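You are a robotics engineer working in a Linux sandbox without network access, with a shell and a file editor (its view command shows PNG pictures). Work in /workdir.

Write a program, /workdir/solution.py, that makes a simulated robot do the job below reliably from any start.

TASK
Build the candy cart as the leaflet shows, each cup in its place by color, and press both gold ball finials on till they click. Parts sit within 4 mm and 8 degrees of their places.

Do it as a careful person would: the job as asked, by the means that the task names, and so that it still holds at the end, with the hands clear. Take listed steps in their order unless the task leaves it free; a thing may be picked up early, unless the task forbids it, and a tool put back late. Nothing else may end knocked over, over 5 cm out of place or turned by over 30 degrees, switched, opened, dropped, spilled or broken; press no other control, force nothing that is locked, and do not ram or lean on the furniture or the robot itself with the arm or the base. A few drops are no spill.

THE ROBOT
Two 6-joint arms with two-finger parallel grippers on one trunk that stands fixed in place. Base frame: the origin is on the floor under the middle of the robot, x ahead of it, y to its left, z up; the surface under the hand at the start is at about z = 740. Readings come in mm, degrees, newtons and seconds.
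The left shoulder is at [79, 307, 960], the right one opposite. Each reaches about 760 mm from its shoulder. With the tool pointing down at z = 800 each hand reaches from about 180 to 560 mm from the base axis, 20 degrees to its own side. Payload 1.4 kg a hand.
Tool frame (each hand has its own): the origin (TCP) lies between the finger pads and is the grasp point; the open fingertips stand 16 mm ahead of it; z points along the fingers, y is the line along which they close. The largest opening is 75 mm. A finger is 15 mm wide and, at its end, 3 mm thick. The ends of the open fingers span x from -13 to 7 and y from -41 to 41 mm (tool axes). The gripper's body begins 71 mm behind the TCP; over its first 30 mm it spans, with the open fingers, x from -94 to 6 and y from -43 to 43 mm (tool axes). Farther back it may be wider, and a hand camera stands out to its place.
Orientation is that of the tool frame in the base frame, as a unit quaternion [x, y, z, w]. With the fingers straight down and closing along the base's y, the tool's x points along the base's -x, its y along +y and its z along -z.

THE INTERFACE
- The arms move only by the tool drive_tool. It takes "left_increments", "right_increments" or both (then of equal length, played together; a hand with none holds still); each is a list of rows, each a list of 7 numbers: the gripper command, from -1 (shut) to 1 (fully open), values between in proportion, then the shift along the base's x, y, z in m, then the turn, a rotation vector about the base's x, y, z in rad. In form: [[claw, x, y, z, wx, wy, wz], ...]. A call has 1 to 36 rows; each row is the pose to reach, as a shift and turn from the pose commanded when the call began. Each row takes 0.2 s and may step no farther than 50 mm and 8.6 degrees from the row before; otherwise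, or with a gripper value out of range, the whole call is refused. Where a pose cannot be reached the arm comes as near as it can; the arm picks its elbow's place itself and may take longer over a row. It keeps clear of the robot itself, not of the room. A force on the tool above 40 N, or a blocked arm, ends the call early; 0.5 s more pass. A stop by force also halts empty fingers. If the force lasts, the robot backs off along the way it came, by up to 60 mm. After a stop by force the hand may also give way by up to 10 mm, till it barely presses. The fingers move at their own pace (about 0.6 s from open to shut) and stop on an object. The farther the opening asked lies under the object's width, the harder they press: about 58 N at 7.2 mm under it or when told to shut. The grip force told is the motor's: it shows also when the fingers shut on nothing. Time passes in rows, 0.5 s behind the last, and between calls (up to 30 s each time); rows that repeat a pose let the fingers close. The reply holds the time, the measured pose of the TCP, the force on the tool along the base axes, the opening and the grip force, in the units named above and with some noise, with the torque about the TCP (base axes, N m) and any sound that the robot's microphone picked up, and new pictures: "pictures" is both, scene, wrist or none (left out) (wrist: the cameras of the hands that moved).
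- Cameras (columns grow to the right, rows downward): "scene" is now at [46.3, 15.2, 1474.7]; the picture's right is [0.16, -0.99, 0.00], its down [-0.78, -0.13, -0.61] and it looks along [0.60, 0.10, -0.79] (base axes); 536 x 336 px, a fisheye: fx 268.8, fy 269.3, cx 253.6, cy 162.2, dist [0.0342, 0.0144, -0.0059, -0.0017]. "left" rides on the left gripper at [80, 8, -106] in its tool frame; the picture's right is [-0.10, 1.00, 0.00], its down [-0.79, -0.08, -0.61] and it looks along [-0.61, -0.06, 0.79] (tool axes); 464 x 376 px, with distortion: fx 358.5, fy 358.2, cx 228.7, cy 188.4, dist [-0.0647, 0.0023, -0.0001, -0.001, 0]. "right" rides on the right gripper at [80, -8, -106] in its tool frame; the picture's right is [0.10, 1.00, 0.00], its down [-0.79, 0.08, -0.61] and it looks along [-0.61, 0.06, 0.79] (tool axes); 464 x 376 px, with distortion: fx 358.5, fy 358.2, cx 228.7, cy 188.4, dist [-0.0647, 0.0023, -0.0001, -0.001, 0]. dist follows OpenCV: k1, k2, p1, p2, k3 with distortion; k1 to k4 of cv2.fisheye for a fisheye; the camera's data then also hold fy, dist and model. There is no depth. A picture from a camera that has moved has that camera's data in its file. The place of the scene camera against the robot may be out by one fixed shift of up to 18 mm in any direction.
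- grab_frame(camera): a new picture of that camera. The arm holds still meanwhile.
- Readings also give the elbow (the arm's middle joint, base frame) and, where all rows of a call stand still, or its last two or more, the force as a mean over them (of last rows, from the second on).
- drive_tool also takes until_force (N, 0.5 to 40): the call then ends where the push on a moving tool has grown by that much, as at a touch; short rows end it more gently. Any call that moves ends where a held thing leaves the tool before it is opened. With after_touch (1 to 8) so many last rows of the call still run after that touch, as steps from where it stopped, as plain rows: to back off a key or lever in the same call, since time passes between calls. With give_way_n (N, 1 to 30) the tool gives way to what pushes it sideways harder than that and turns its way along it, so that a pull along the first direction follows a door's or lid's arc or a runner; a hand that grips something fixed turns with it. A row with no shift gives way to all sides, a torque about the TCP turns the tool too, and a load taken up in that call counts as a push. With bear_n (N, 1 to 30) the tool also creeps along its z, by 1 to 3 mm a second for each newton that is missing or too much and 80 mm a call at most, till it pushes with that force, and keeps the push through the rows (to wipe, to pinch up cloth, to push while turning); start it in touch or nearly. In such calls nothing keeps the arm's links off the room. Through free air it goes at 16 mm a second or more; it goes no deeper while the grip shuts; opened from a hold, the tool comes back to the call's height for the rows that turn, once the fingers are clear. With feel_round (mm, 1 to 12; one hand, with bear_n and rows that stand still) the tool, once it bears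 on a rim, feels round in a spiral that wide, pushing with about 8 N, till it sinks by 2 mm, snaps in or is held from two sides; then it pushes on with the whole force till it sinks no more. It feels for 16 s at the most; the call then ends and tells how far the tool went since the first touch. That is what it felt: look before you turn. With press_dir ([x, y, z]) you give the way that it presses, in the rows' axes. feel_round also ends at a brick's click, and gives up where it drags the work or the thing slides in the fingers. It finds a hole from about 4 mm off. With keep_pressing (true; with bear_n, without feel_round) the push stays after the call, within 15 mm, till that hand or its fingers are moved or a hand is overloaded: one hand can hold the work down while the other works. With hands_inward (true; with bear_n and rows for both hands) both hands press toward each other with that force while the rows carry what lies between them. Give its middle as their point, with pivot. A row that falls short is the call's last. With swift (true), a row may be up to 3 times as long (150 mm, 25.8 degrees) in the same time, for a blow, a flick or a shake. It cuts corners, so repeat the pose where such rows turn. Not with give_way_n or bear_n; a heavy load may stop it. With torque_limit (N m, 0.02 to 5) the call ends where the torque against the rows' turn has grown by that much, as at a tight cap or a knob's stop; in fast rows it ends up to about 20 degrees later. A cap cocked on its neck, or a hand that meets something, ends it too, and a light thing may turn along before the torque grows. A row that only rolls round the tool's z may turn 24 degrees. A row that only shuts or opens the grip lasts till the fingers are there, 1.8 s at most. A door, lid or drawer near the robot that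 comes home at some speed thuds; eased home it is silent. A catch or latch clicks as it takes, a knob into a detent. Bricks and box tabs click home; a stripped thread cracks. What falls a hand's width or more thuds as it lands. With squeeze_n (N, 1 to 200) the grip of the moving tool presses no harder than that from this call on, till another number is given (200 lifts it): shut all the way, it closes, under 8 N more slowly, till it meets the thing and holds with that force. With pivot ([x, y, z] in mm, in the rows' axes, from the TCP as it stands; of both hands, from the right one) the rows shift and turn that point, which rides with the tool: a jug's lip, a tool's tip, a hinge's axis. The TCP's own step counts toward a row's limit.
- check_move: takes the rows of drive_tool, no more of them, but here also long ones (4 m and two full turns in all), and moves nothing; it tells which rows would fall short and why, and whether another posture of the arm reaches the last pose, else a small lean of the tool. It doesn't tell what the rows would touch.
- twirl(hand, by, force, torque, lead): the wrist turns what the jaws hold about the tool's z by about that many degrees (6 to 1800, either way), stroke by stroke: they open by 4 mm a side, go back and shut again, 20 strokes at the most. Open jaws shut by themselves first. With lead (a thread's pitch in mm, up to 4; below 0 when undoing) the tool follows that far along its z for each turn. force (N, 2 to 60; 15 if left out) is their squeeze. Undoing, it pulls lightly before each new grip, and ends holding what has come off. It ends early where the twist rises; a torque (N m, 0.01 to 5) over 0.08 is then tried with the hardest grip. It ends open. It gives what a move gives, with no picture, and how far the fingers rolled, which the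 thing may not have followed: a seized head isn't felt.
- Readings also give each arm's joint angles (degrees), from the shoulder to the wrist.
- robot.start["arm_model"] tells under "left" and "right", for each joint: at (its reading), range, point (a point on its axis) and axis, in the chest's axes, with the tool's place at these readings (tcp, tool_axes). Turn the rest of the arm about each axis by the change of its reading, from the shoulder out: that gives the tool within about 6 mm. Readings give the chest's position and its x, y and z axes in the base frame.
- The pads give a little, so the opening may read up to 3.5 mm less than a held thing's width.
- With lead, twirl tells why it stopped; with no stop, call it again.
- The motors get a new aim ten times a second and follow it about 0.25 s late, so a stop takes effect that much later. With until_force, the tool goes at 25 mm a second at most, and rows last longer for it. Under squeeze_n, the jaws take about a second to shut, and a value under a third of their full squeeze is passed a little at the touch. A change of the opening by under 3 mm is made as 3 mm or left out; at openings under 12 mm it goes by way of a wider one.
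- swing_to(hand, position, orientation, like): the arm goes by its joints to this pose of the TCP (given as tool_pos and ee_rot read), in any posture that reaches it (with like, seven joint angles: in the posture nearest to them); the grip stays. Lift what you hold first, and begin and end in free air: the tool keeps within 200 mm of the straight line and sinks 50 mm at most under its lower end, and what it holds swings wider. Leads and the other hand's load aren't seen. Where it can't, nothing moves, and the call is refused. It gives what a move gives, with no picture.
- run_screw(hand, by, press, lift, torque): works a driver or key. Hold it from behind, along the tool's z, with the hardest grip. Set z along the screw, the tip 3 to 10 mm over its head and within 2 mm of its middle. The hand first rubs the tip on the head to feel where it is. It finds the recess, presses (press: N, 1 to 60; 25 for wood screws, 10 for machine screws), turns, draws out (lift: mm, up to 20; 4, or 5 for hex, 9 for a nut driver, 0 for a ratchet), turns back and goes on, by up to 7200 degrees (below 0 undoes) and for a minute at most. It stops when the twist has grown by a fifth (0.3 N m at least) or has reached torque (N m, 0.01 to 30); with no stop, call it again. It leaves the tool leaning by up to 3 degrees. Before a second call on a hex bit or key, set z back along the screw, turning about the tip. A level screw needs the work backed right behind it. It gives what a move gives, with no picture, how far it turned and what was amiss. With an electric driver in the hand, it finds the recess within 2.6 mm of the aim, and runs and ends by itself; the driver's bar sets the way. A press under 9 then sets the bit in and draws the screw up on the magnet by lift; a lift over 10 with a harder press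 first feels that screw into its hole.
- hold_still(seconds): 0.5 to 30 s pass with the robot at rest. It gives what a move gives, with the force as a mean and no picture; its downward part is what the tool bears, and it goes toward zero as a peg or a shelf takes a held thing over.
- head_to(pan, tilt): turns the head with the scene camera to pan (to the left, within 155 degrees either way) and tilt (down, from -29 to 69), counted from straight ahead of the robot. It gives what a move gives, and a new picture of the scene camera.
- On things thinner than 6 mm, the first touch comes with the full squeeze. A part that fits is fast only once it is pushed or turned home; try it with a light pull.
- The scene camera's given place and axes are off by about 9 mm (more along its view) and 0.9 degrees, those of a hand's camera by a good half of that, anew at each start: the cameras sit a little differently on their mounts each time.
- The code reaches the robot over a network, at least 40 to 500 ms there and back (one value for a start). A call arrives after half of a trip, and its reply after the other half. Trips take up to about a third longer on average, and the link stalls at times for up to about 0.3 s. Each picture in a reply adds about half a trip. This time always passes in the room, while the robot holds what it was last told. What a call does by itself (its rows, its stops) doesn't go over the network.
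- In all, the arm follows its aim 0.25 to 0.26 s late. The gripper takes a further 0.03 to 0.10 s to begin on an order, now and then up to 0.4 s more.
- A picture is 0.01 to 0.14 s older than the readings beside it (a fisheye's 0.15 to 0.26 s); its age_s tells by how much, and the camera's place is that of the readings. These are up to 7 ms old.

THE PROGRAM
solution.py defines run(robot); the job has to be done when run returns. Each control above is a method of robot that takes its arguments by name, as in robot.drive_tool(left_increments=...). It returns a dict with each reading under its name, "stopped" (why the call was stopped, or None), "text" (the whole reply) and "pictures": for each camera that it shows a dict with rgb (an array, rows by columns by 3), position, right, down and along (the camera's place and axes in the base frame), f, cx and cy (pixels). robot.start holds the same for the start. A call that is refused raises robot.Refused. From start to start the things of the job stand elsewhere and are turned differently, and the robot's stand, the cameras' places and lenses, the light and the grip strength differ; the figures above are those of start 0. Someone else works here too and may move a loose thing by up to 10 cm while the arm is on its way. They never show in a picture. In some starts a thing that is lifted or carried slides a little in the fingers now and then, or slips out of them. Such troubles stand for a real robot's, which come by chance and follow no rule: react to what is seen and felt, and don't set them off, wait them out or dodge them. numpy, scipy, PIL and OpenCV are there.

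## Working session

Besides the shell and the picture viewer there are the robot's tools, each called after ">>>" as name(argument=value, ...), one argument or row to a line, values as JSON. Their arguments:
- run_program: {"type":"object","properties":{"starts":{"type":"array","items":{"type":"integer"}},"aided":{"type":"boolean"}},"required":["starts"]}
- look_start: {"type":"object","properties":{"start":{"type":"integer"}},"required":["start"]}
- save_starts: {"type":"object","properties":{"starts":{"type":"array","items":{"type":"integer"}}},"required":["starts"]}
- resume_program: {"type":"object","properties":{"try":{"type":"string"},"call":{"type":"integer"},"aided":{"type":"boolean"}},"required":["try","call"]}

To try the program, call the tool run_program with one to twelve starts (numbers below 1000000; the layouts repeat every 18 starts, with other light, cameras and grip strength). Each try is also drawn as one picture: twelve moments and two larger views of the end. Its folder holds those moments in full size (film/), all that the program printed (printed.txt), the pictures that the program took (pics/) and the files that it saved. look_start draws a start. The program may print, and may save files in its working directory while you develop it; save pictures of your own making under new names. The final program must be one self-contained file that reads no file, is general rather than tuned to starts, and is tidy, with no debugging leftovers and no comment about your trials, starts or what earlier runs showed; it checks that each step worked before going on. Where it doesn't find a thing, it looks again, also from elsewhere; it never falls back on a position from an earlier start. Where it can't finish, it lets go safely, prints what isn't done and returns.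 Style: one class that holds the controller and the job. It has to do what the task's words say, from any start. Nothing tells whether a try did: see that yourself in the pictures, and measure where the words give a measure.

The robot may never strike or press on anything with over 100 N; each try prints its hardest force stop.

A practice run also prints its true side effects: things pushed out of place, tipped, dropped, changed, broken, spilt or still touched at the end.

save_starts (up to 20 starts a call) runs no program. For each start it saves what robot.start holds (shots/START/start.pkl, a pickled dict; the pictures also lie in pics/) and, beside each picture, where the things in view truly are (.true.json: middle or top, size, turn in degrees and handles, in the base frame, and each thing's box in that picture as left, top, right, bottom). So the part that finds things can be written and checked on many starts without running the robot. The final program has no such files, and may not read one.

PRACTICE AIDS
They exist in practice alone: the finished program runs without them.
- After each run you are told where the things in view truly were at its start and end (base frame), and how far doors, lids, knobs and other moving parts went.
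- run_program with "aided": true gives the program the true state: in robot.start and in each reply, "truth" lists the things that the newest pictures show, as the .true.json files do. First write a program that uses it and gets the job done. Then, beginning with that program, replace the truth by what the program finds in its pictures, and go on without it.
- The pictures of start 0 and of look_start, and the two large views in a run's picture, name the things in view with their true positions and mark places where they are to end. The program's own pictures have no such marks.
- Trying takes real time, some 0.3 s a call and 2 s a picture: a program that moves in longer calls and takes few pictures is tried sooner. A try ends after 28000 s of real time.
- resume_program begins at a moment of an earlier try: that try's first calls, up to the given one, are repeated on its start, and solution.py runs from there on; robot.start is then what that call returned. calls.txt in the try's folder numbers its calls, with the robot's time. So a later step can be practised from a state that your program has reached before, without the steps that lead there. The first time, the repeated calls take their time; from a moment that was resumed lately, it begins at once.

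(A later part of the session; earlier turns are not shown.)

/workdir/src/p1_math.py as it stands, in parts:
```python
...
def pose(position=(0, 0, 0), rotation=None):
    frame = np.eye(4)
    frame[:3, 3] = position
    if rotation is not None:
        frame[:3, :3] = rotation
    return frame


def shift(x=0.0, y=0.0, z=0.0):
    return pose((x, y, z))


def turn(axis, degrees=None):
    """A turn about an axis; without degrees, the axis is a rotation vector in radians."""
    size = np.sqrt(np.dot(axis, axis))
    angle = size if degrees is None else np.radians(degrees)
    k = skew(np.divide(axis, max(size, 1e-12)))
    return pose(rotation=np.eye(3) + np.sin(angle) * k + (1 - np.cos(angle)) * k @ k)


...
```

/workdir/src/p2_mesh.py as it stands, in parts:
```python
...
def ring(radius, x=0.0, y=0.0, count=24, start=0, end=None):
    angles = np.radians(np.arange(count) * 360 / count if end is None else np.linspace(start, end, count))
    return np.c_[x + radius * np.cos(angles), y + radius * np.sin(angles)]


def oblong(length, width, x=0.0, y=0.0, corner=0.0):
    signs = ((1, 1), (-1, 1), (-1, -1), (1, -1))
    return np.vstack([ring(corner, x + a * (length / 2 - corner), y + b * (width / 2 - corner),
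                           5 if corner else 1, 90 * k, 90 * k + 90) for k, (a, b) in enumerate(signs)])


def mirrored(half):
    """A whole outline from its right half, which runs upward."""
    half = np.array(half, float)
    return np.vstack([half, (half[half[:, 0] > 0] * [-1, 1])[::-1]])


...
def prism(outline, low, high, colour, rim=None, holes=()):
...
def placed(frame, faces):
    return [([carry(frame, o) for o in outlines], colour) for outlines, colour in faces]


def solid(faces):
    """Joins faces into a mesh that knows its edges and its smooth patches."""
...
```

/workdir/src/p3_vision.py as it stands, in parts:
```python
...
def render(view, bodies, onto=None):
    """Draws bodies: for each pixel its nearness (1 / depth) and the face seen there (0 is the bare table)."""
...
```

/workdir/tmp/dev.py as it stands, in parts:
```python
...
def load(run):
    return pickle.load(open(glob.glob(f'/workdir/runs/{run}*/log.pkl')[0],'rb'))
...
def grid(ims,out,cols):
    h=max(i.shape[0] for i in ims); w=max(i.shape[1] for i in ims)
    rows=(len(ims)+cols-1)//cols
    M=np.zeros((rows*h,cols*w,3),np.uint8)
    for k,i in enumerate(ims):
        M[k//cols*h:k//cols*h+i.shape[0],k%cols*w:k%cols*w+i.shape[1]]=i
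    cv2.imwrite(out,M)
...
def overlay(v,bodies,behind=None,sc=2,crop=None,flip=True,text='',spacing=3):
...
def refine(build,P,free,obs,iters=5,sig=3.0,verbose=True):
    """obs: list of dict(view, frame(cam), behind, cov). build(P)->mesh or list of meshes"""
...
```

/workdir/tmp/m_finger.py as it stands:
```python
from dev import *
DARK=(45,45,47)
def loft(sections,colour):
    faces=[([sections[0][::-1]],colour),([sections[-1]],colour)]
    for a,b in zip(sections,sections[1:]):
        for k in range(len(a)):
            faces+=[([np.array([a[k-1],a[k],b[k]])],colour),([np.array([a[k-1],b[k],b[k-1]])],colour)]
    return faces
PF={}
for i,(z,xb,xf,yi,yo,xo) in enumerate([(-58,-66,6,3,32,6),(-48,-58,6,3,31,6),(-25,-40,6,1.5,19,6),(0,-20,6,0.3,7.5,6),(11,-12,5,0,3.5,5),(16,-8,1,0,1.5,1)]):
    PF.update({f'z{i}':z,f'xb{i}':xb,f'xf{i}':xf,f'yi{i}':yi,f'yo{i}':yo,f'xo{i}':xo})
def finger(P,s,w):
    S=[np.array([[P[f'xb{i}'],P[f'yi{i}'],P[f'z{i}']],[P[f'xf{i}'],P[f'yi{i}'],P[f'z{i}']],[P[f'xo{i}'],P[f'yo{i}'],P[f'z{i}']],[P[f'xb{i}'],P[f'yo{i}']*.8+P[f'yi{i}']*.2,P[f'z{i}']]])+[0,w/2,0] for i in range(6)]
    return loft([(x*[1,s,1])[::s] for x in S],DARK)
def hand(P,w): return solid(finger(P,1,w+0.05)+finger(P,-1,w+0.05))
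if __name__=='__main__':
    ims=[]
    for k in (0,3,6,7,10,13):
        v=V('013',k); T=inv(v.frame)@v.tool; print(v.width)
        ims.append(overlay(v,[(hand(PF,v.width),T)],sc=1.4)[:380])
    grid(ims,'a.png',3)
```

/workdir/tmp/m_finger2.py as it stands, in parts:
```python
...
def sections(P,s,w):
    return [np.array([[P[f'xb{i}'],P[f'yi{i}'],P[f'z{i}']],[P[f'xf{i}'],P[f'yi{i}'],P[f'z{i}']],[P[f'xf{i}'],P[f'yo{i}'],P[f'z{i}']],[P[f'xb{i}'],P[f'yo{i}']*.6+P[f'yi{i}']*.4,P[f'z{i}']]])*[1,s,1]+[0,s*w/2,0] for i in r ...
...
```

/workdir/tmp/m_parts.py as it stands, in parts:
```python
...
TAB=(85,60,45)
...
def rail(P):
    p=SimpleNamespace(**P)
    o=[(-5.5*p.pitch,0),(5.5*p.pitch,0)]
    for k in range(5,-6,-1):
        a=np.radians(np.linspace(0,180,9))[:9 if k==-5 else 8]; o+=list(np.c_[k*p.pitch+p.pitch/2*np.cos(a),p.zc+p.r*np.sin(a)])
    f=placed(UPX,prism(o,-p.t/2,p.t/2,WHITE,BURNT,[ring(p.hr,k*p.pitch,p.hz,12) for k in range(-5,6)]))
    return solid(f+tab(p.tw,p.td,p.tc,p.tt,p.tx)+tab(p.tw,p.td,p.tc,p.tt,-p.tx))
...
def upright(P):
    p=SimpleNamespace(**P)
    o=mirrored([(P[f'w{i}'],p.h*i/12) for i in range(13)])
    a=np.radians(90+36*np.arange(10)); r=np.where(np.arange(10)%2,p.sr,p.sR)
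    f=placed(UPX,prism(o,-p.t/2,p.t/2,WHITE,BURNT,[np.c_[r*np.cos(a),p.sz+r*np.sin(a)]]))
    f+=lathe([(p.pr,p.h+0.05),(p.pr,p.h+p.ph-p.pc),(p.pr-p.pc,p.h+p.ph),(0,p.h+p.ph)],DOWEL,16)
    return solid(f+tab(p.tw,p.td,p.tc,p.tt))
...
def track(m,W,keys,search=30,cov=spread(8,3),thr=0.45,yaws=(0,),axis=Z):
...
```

View /workdir/tmp/a.png

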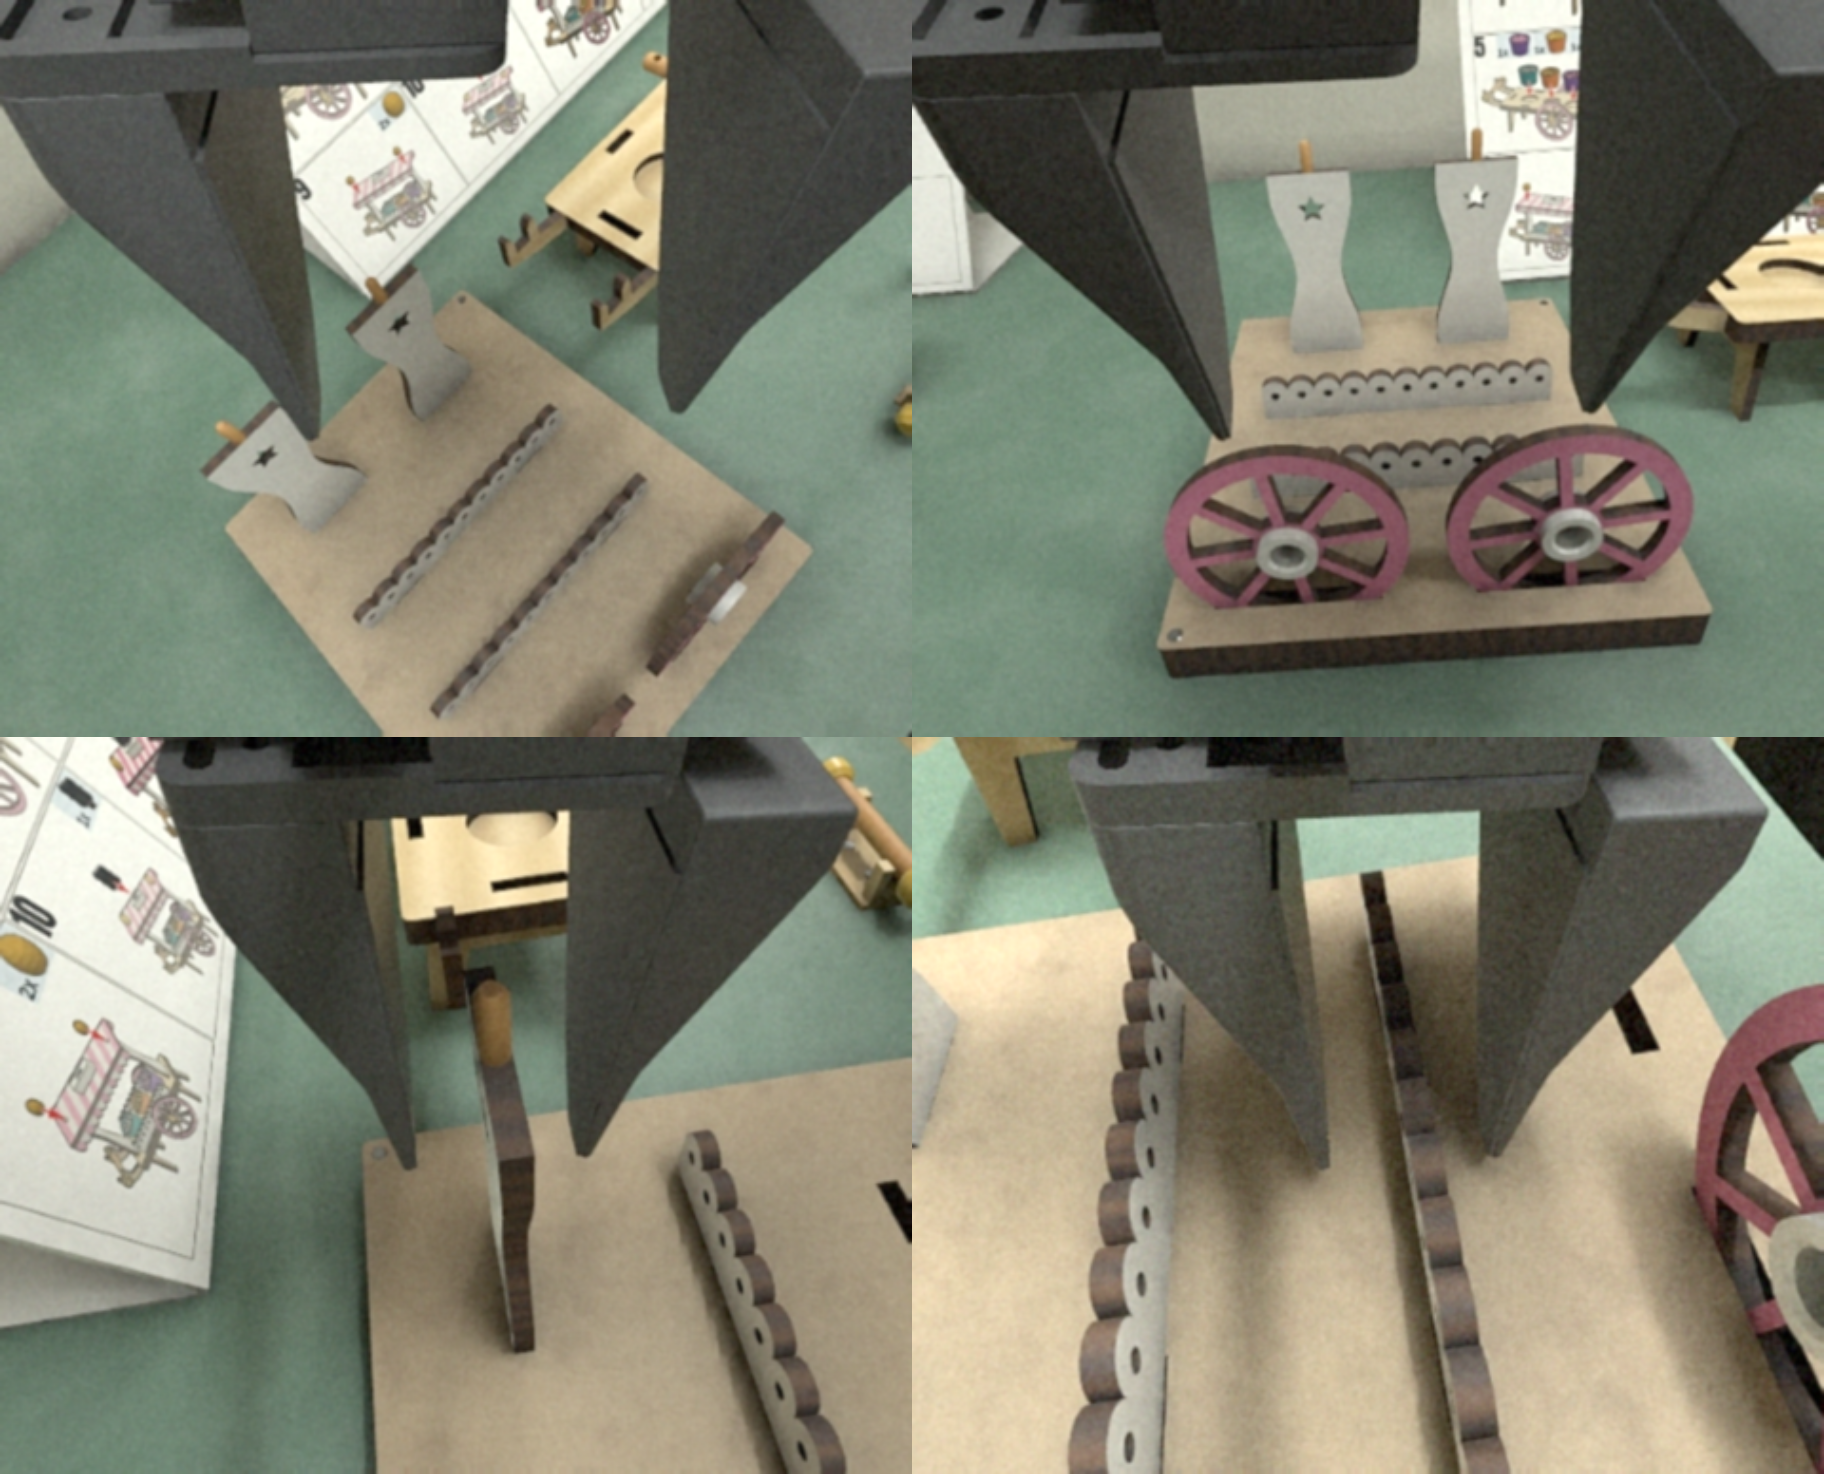

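View /workdir/tmp/b.png

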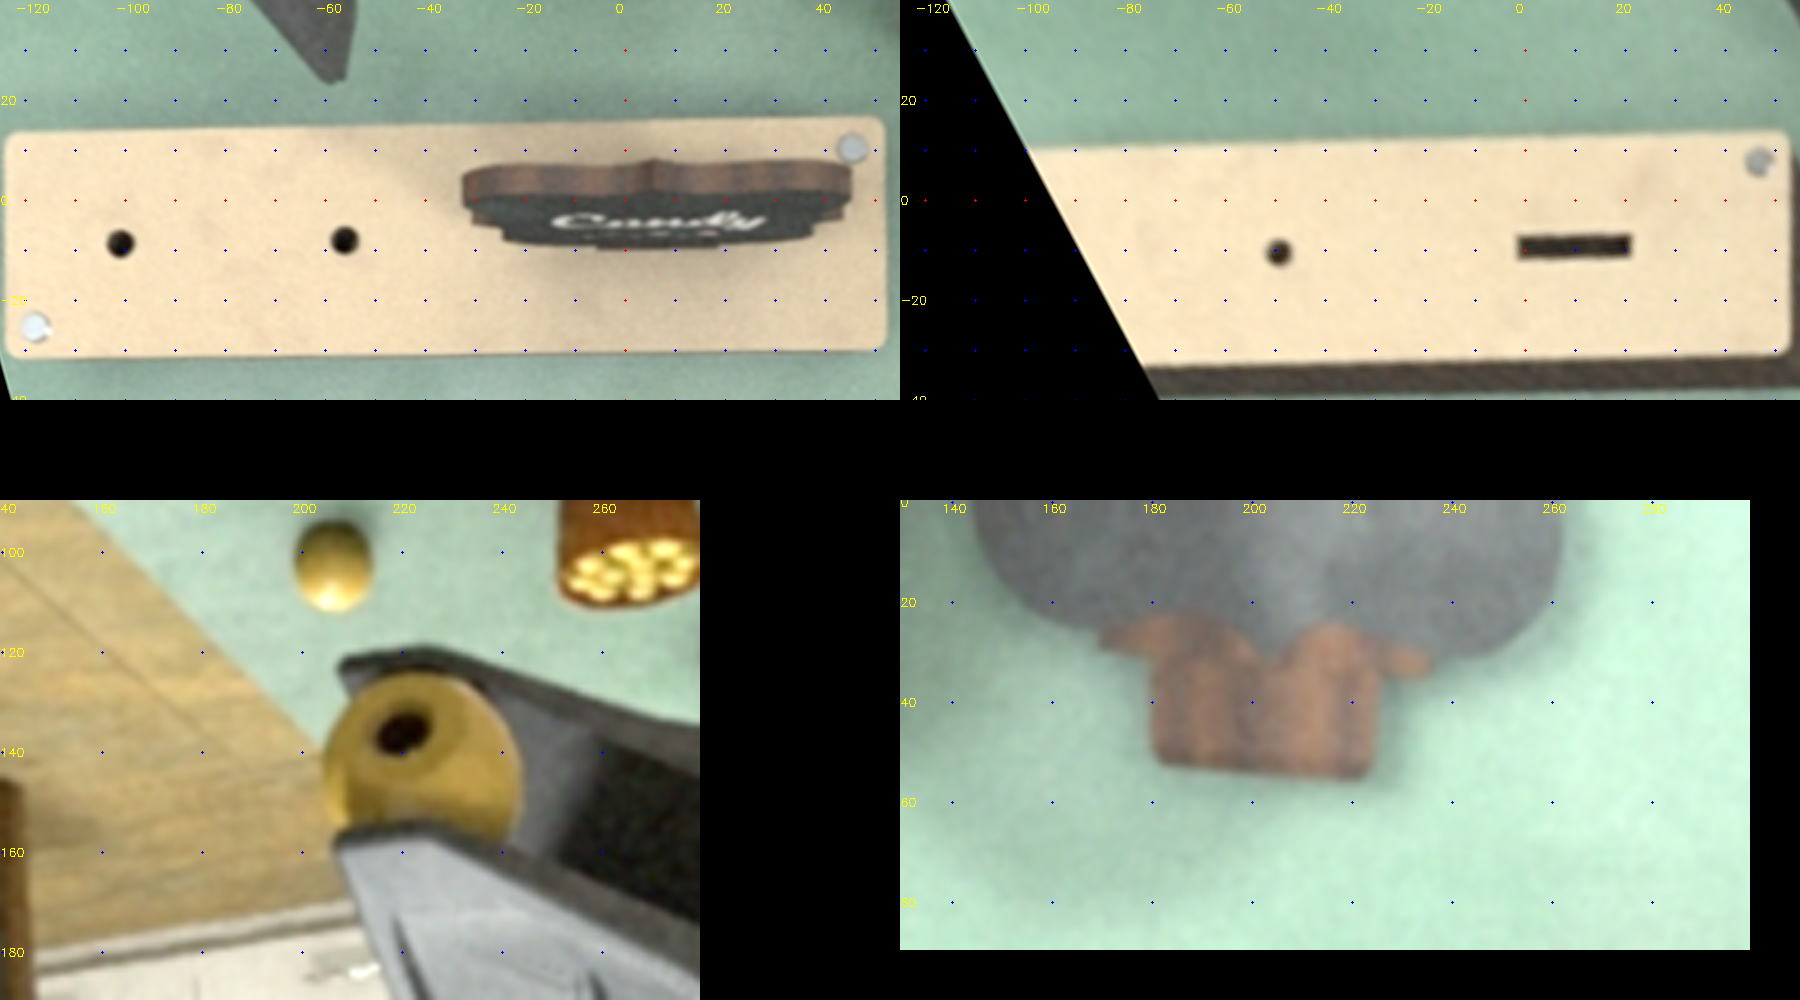

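```bash
cd /workdir/tmp && cat > m_more2.py <<'E'
from m_more import *
L=lambda n:pickle.load(open(f'P_{n}.pkl','rb'))
for n in ('deck','rail','upright','wheel'): print(n,{k:round(v,2) for k,v in L(n).items()})
RA,UP=rail(L('rail')),upright(L('upright'))
def faces(m): return [([m.points[l] for l in ls],tuple(c)) for ls,c in zip(m.loops,m.colours)]
Q=turn(Z,-90)
PRK=dict(x0=-22,x1=215,w=105,c=3,h=18,sl=70,sw=7,r1=60,r2=120,ux=185,uy=45)
def rack(P):
    p=SimpleNamespace(**P); f=prism(oblong(p.x1-p.x0,2*p.w,(p.x0+p.x1)/2,0,p.c),0,p.h,MDF,BURNT)
    for x in (p.r1,p.r2): f+=placed(shift(x,0,p.h+.2)@Q,faces(RA))
    for y in (-1,1): f+=placed(shift(p.ux,y*p.uy,p.h+.2)@Q,faces(UP))
    for y in (-52,52): f+=placed(shift(0,y,51)@UPY,prism(ring(45,count=48),-3,3,PINK,BURNT,[ring(37,count=48)]))
    return solid(f)
ims=[]
obs=track(rack(PRK),pose((345,405,740)),[('005',k) for k in (0,1,2,3,4)],search=40,thr=0.25,yaws=(0,-3,3))
P=refine(rack,PRK,['x0','x1','w','h','c'],obs,sig=4,iters=9)
ims+=[overlay(o['view'],[(rack(P),o['frame'])],sc=1.6,crop=8,text=str(o['key'])) for o in obs[:2]]
B=[(17,1),(17.2,2.6),(21.5,3),(25.2,5.4),(27.6,9.2),(28.2,12.6),(27.4,17.4),(26,23),(26.6,27),(30,30.5),(27,33),(25.8,36.3),(26.4,41.6),(28,47.4),(27.6,52.3),(25.2,56.1),(21.3,58.6),(16.5,58.6),(11.6,57.1),(7.7,55.8),(3.9,56.8),(0,60)]
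PB=dict(tw=22,td=9,tc=1,t=4,z0=0,**{f'x{i}':b[0] for i,b in enumerate(B)},**{f'y{i}':b[1] for i,b in enumerate(B)})
SL=(40,40,42)
def board(P,tabs=True):
    p=SimpleNamespace(**P); o=mirrored([(P[f'x{i}'],P[f'y{i}']) for i in range(len(B))])
    return solid(placed(UPX,prism(o,-p.t/2,p.t/2,SL,TAB))+placed(UPX,prism(mirrored([(p.tw/2-p.tc,-p.td),(p.tw/2,-p.td+p.tc),(p.tw/2,.9)]),-1.9,1.9,TAB)))
PS=dict(a=-130,b=45,w=45,c=3,h=18,h1=-60,h2=-105,hr=2.6)
def stand(P):
    p=SimpleNamespace(**P)
    return solid(prism(oblong(p.b-p.a,p.w,(p.a+p.b)/2,0,p.c),-p.h,0,MDF,BURNT,[ring(p.hr,p.h1,0,12),ring(p.hr,p.h2,0,12),oblong(22.5,4.6)]))
def both(P): return solid(faces(stand(P))+faces(board(P)))
P0={**PS,**PB}
obs=track(both(P0),pose((335,-137,758))@Q,[('005',k) for k in (5,6,7,8,9)]+[('008',9)],search=25,thr=0.3)
for o in obs:
    v=V(*o['key']); Pf,T=L('finger'); from m_finger2 import sections
    o['view']=v; o['behind']=render(v,[(solid(sum([loft([a[::s]*[1,1,1] for a in sections(Pf,s,v.width+.05)],DARK) for s in (1,-1)],[])),inv(v.frame)@v.tool@shift(0,1,0))])
P=refine(both,P0,[k for k in P0 if k not in('z0','x9',f'x{len(B)-1}','td','tc','tw','h')],obs,sig=.8,iters=7)
print([(round(P[f'x{i}'],1),round(P[f'y{i}'],1)) for i in range(len(B))])
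ims+=[overlay(o['view'],[(both(P),o['frame'])],o['behind'],sc=2.4,crop=8,text=str(o['key']))[:600,:760] for o in obs[:2]]
grid(ims,'a.png',2)
E
python3 m_more2.py
```

```text
deck {'L': np.float64(214.37), 'W': np.float64(96.33), 'c': np.float64(4.73), 't': np.float64(11.72), 'cr': np.float64(18.54), 'cx': 54, 'cd': np.float64(5.65), 'rl': np.float64(20.03), 'rw': np.float64(5.81), 'rx': np.float64(48.01), 'ry': np.float64(38.97), 'uw': np.float64(5.82), 'ul': np.float64(28.13), 'ux': np.float64(94.96), 'H': np.float64(65.85), 'lx': np.float64(87.03), 'lt': np.float64(5.9), 'lo': np.float64(44.01), 'lo2': np.float64(39.95), 'li': np.float64(31.87), 'li2': np.float64(23.89), 'lz': np.float64(-32.14), 'ax': np.float64(30.11), 'az': np.float64(-19.27), 'ar': np.float64(5.88), 'al': np.float64(82.25), 'ac': np.float64(0.97), 'px': np.float64(73.06), 'pr': np.float64(2.42), 'bw': np.float64(6.76), 'bl': np.float64(48.03), 'bz': np.float64(-29.28), 'hy': np.float64(32.99), 'ht': np.float64(5.94), 'h0': np.float64(-153.01), 'h0z': np.float64(0.08), 'h1': np.float64(-129.9), 'h1z': np.float64(-8.06), 'h2z': np.float64(-12.01), 'h3z': np.float64(0.13), 'h4': np.float64(-127.95), 'h4z': np.float64(4.12), 'h5': np.float64(-129.23), 'h5z': np.float64(15.92), 'h6': np.float64(-129.93), 'h7': np.float64(-132.95), 'h8': np.float64(-135.57), 'h8z': np.float64(17.18), 'nz': np.float64(7.16), 'h9': np.float64(-146.46), 'h10': np.float64(-149.06), 'h11': np.float64(-152.16), 'tz': np.float64(22.2)}
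rail {'pitch': 14, 'r': np.float64(6.83), 'zc': np.float64(17.44), 'hz': np.float64(15.16), 'hr': np.float64(2.17), 't': np.float64(5.87), 'tw': np.float64(20.02), 'td': np.float64(10.87), 'tc': np.float64(1.16), 'tt': np.float64(5.56), 'tx': np.float64(47.95)}
upright {'h': np.float64(112.17), 't': np.float64(5.95), 'tw': np.float64(27.92), 'td': np.float64(10.52), 'tc': np.float64(1.84), 'tt': np.float64(5.73), 'pr': np.float64(2.85), 'ph': np.float64(16.13), 'pc': np.float64(0.57), 'sz': np.float64(92.03), 'sR': np.float64(8.04), 'sr': np.float64(3.89), 'w0': np.float64(22.05), 'w1': np.float64(22.13), 'w2': np.float64(21.57), 'w3': np.float64(19.36), 'w4': np.float64(16.41), 'w5': np.float64(13.93), 'w6': np.float64(12.93), 'w7': np.float64(13.99), 'w8': np.float64(16.5), 'w9': np.float64(19.51), 'w10': np.float64(21.63), 'w11': np.float64(22.04), 'w12': 22}
wheel {'R': 45, 'ri': np.float64(36.83), 'sw': np.float64(2.28), 'rh': np.float64(13.14), 't': np.float64(5.87), 'hr': np.float64(11.09), 'hl': np.float64(7.94), 'br': np.float64(6.19), 'bc': np.float64(0.33), 'hc': 0.6}
('005', 0) 0.6 902; ('005', 1) 0.58 1385; ('005', 2) 0.7 428; ('005', 3) 0.7 588; ('005', 4) 0.73 582; 
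scores [0.65 0.74 0.7  0.71 0.72]
x0=-19.66(0.07) x1=213.46(0.28) w=105.17(0.06) h=18.82(0.11) c=3.04(0.43)
('005', 5) 0.69 348; ('005', 6) 0.8 424; ('005', 7) 0.8 481; ('005', 8) 0.86 210; ('005', 9) 0.79 327; ('008', 9) 0.76 388; 
scores [0.82 0.84 0.86 0.77 0.85 0.79]
a=-128.62(0.34) b=43.33(0.12) w=44.53(0.11) c=3.39(0.17) h1=-60.67(0.19) h2=-105.16(0.29) hr=2.70(0.07) t=4.07(0.04) x0=15.77(0.49) x1=16.46(0.45) x2=21.21(0.49) x3=25.23(0.42) x4=27.40(0.22) x5=27.87(0.17) x6=26.87(0.23) x7=25.42(0.16) x8=26.65(0.36) x10=26.66(0.16) x11=25.49(0.14) x12=26.64(0.22) x13=27.90(0.13) x14=27.16(0.16) x15=24.47(0.41) x16=20.87(0.40) x17=16.48(0.50) x18=11.75(0.77) x19=7.65(0.50) x20=3.82(0.12) y0=-0.08(0.11) y1=1.67(0.30) y2=2.35(0.31) y3=5.54(0.49) y4=9.06(0.51) y5=12.51(0.61) y6=17.23(0.78) y7=23.02(0.45) y8=26.86(0.45) y9=29.78(0.18) y10=32.46(0.24) y11=36.52(0.44) y12=41.53(0.78) y13=46.92(0.47) y14=51.56(0.38) y15=54.97(0.38) y16=57.30(0.23) y17=57.68(0.20) y18=56.37(0.27) y19=55.31(0.19) y20=55.78(0.19) y21=59.73(0.21)
[(np.float64(15.8), np.float64(-0.1)), (np.float64(16.5), np.float64(1.7)), (np.float64(21.2), np.float64(2.3)), (np.float64(25.2), np.float64(5.5)), (np.float64(27.4), np.float64(9.1)), (np.float64(27.9), np.float64(12.5)), (np.float64(26.9), np.float64(17.2)), (np.float64(25.4), np.float64(23.0)), (np.float64(26.6), np.float64(26.9)), (30, np.float64(29.8)), (np.float64(26.7), np.float64(32.5)), (np.float64(25.5), np.float64(36.5)), (np.float64(26.6), np.float64(41.5)), (np.float64(27.9), np.float64(46.9)), (np.float64(27.2), np.float64(51.6)), (np.float64(24.5), np.float64(55.0)), (np.float64(20.9), np.float64(57.3)), (np.float64(16.5), np.float64(57.7)), (np.float64(11.8), np.float64(56.4)), (np.float64(7.7), np.float64(55.3)), (np.float64(3.8), np.float64(55.8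)), (0, np.float64(59.7))]
```

View /workdir/tmp/a.png

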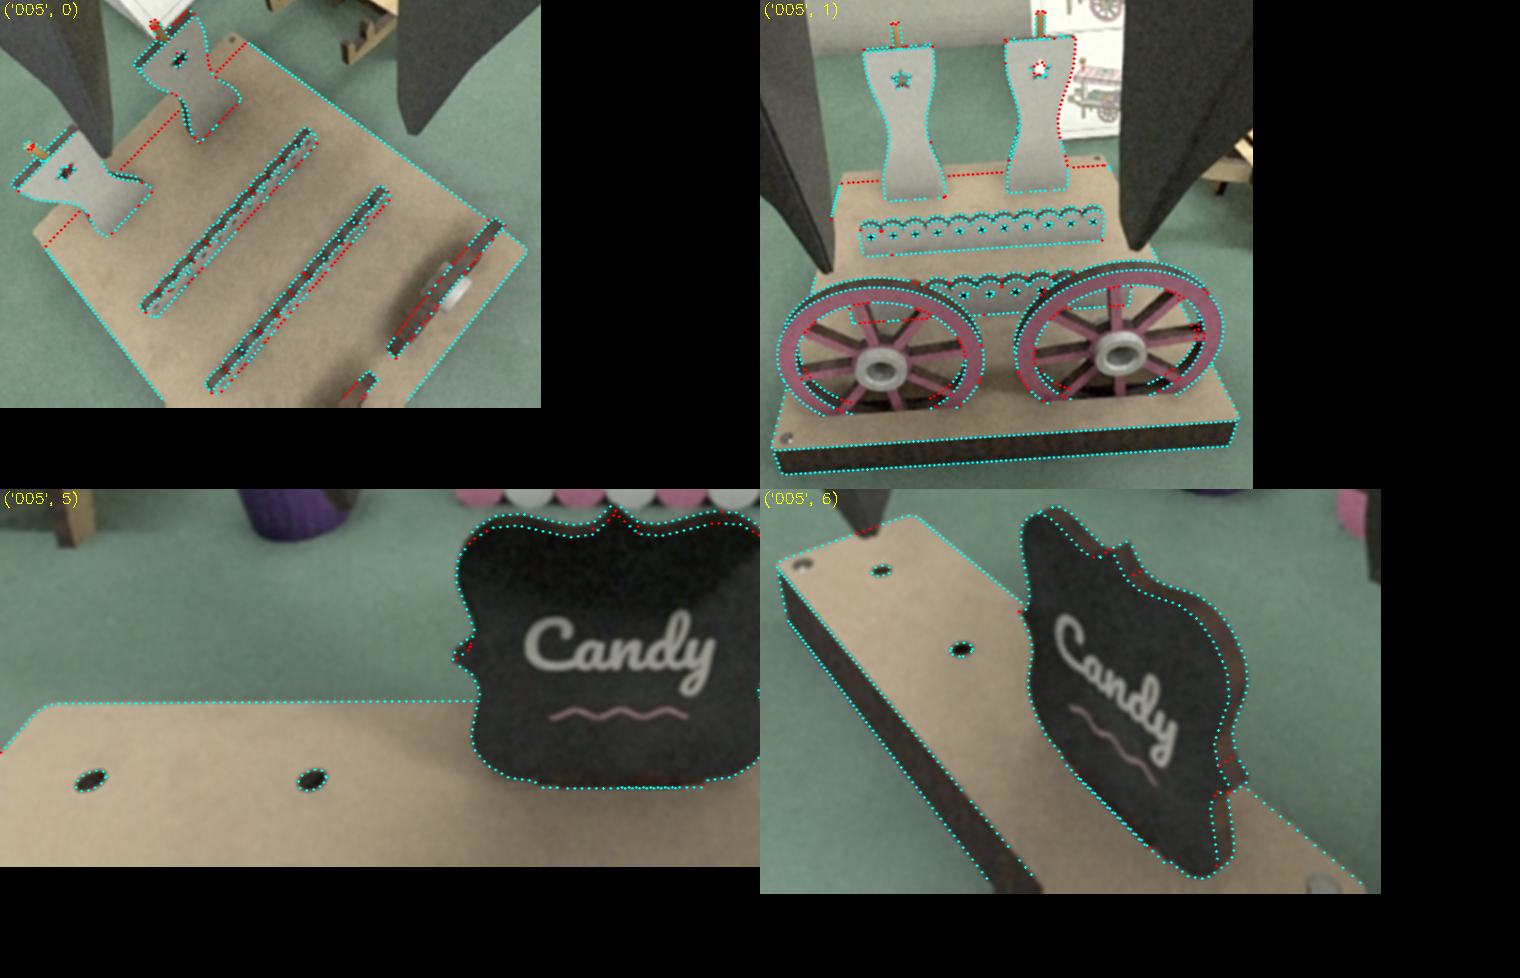

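```bash
cd /workdir; ls; ls src tmp runs; cat src/p1_math.py src/p2_mesh.py
```

```text
pics
runs
shots
solution.py
src
start0
tmp
runs:
002_start1
003_start0
004_start0
005_start4
006_start4
007_start4
008_start4
009_start1
010_start1
011_start1
012_start1
013_start1

src:
p1_math.py
p2_mesh.py
p3_vision.py

tmp:
P_canopy.pkl
P_cradle.pkl
P_deck.pkl
P_finger.pkl
P_handle.pkl
P_pin.pkl
P_rail.pkl
P_upright.pkl
P_wheel.pkl
a.png
b.png
base0.py
cal010.pkl
cal1.py
cal2.py
cal3.py
deckposes.pkl
deckposes2.pkl
dev.py
fine1.py
kin.py
layouts.py
lib.py
m_deck.py
m_deck2.py
m_finger.py
m_finger2.py
m_more.py
m_more2.py
m_parts.py
mont.py
show.py
stiff.py
t.py
zoom.py
import itertools
from types import SimpleNamespace

import cv2
import numpy as np
from scipy.sparse import coo_matrix
from scipy.sparse.csgraph import connected_components
from scipy.spatial.transform import Rotation

# ---------------------------------------------------------------- rigid motions (mm, degrees)

X, Y, Z = np.eye(3)
norm, inv = np.linalg.norm, np.linalg.inv


def unit(v):
    v = np.asarray(v, float)
    return v / np.maximum(norm(v, axis=-1, keepdims=True), 1e-12)


def skew(v):
    return np.array([[0, -v[2], v[1]], [v[2], 0, -v[0]], [-v[1], v[0], 0.0]])


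def pose(position=(0, 0, 0), rotation=None):
    frame = np.eye(4)
    frame[:3, 3] = position
    if rotation is not None:
        frame[:3, :3] = rotation
    return frame


def shift(x=0.0, y=0.0, z=0.0):
    return pose((x, y, z))


def turn(axis, degrees=None):
    """A turn about an axis; without degrees, the axis is a rotation vector in radians."""
    size = np.sqrt(np.dot(axis, axis))
    angle = size if degrees is None else np.radians(degrees)
    k = skew(np.divide(axis, max(size, 1e-12)))
    return pose(rotation=np.eye(3) + np.sin(angle) * k + (1 - np.cos(angle)) * k @ k)


def turn_vector(frame):
    r = frame[:3, :3]
    v = np.array([r[2, 1] - r[1, 2], r[0, 2] - r[2, 0], r[1, 0] - r[0, 1]]) / 2
    sine, cosine = np.sqrt(v @ v), (np.trace(r) - 1) / 2
    if cosine < -0.99:
        return Rotation.from_matrix(r).as_rotvec()
    return v * (np.arctan2(sine, cosine) / sine if sine > 1e-9 else 1.0)


def moved(frame, step):
    """The frame after a step (shift, rotation vector) given in its own axes."""
    return frame @ pose(step[:3]) @ turn(step[3:])


def step_between(a, b):
    relative = inv(a) @ b
    return np.r_[relative[:3, 3], turn_vector(relative)]


def gap(a, b):
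    """Distance and angle between two frames."""
    step = step_between(a, b)
    return norm(step[:3]), np.degrees(norm(step[3:]))


def carry(frame, points):
    return np.asarray(points, float) @ frame[:3, :3].T + frame[:3, 3]


def heading(frame):
    return np.degrees(np.arctan2(frame[1, 0], frame[0, 0]))


def wrap(degrees, period=360):
    return (degrees + period / 2) % period - period / 2


def aligning(a, b):
    """The smallest turn that takes direction a to direction b."""
    axis = np.cross(unit(a), unit(b))
    if norm(axis) < 1e-9:
        axis = np.cross(a, [0.3, 0.5, 0.8])
    return turn(axis, np.degrees(np.arccos(np.clip(unit(a) @ unit(b), -1, 1))))


def spread(mm, degrees):
    """The covariance of a step with these standard deviations."""
    return np.diag(np.r_[np.broadcast_to(mm, 3), np.radians(np.broadcast_to(degrees, 3))] ** 2)


def adjoint(frame):
    """Takes a step in the axes of `frame` to the same motion in the axes of its parent."""
    r = frame[:3, :3]
    return np.block([[r, skew(frame[:3, 3]) @ r], [np.zeros((3, 3)), r]])


# ---------------------------------------------------------------- building shapes
# A face is (outlines, colour): the first outline runs anticlockwise, the others are holes.

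def ring(radius, x=0.0, y=0.0, count=24, start=0, end=None):
    angles = np.radians(np.arange(count) * 360 / count if end is None else np.linspace(start, end, count))
    return np.c_[x + radius * np.cos(angles), y + radius * np.sin(angles)]


def oblong(length, width, x=0.0, y=0.0, corner=0.0):
    signs = ((1, 1), (-1, 1), (-1, -1), (1, -1))
    return np.vstack([ring(corner, x + a * (length / 2 - corner), y + b * (width / 2 - corner),
                           5 if corner else 1, 90 * k, 90 * k + 90) for k, (a, b) in enumerate(signs)])


def mirrored(half):
    """A whole outline from its right half, which runs upward."""
    half = np.array(half, float)
    return np.vstack([half, (half[half[:, 0] > 0] * [-1, 1])[::-1]])


def at_height(outline, z):
    return np.c_[outline, np.full(len(outline), z)]


def prism(outline, low, high, colour, rim=None, holes=()):
    outlines = [np.array(outline, float)] + [np.array(hole, float)[::-1] for hole in holes]
    faces = [([at_height(o, high) for o in outlines], colour),
             ([at_height(o[::-1], low) for o in outlines], colour)]
    for o in outlines:
        for a, b in zip(o, np.roll(o, -1, axis=0)):
            faces.append(([np.array([[*a, low], [*b, low], [*b, high], [*a, high]])], rim or colour))
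    return faces


def lathe(profile, colour, count=24):
    """A turned body from (radius, height) points, which run upward on its outside."""
    faces = []
    for (r0, z0), (r1, z1) in zip(profile, profile[1:]):
        a, b = at_height(ring(r0, count=count), z0), at_height(ring(r1, count=count), z1)
        if z0 == z1:
            outlines = [a, b[::-1]] if r0 > r1 else [b[::-1], a]
            faces.append((outlines[:2 if min(r0, r1) else 1], colour))
        else:
            faces += [([np.array([a[k - 1], a[k], b[k], b[k - 1]])], colour) for k in range(count)]
    return faces


def placed(frame, faces):
    return [([carry(frame, o) for o in outlines], colour) for outlines, colour in faces]


def solid(faces):
    """Joins faces into a mesh that knows its edges and its smooth patches."""
    index, points, loops, normals, owners = {}, [], [], [], {}
    for number, (outlines, _) in enumerate(faces):
        loops.append([])
        for outline in outlines:
            loop = [index.setdefault(tuple(key), len(index)) for key in np.round(outline * 100).astype(int)]
            for k, point in zip(loop, outline):
                if k == len(points):
                    points.append(point)
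            loops[-1].append(np.array(loop))
            for a, b in zip(loop, loop[1:] + loop[:1]):
                if a != b:
                    owners.setdefault((min(a, b), max(a, b)), []).append(number)
        normals.append(np.cross(outlines[0], np.roll(outlines[0], -1, axis=0)).sum(0))
    points, normals = np.array(points), unit(normals)
    colours = np.array([colour for _, colour in faces], float)
    ends = np.array(list(owners))
    sides = np.array([(o[0], o[-1]) for o in owners.values()])
    one, two = sides.T
    smooth = ((normals[one] * normals[two]).sum(1) > 0.82) & (colours[one] == colours[two]).all(1) & (one != two)
    links = coo_matrix((np.ones(smooth.sum()), (one[smooth], two[smooth])), (len(faces),) * 2)
    return SimpleNamespace(points=points, loops=loops, normals=normals, colours=colours, ends=ends, sides=sides,
                           anchors=points[[face[0][0] for face in loops]], smooth=smooth,
                           patches=connected_components(links, directed=False)[1],
                           corners=np.concatenate([face[0] for face in loops]),
                           starts=np.cumsum([0] + [len(face[0]) for face in loops[:-1]]))
```

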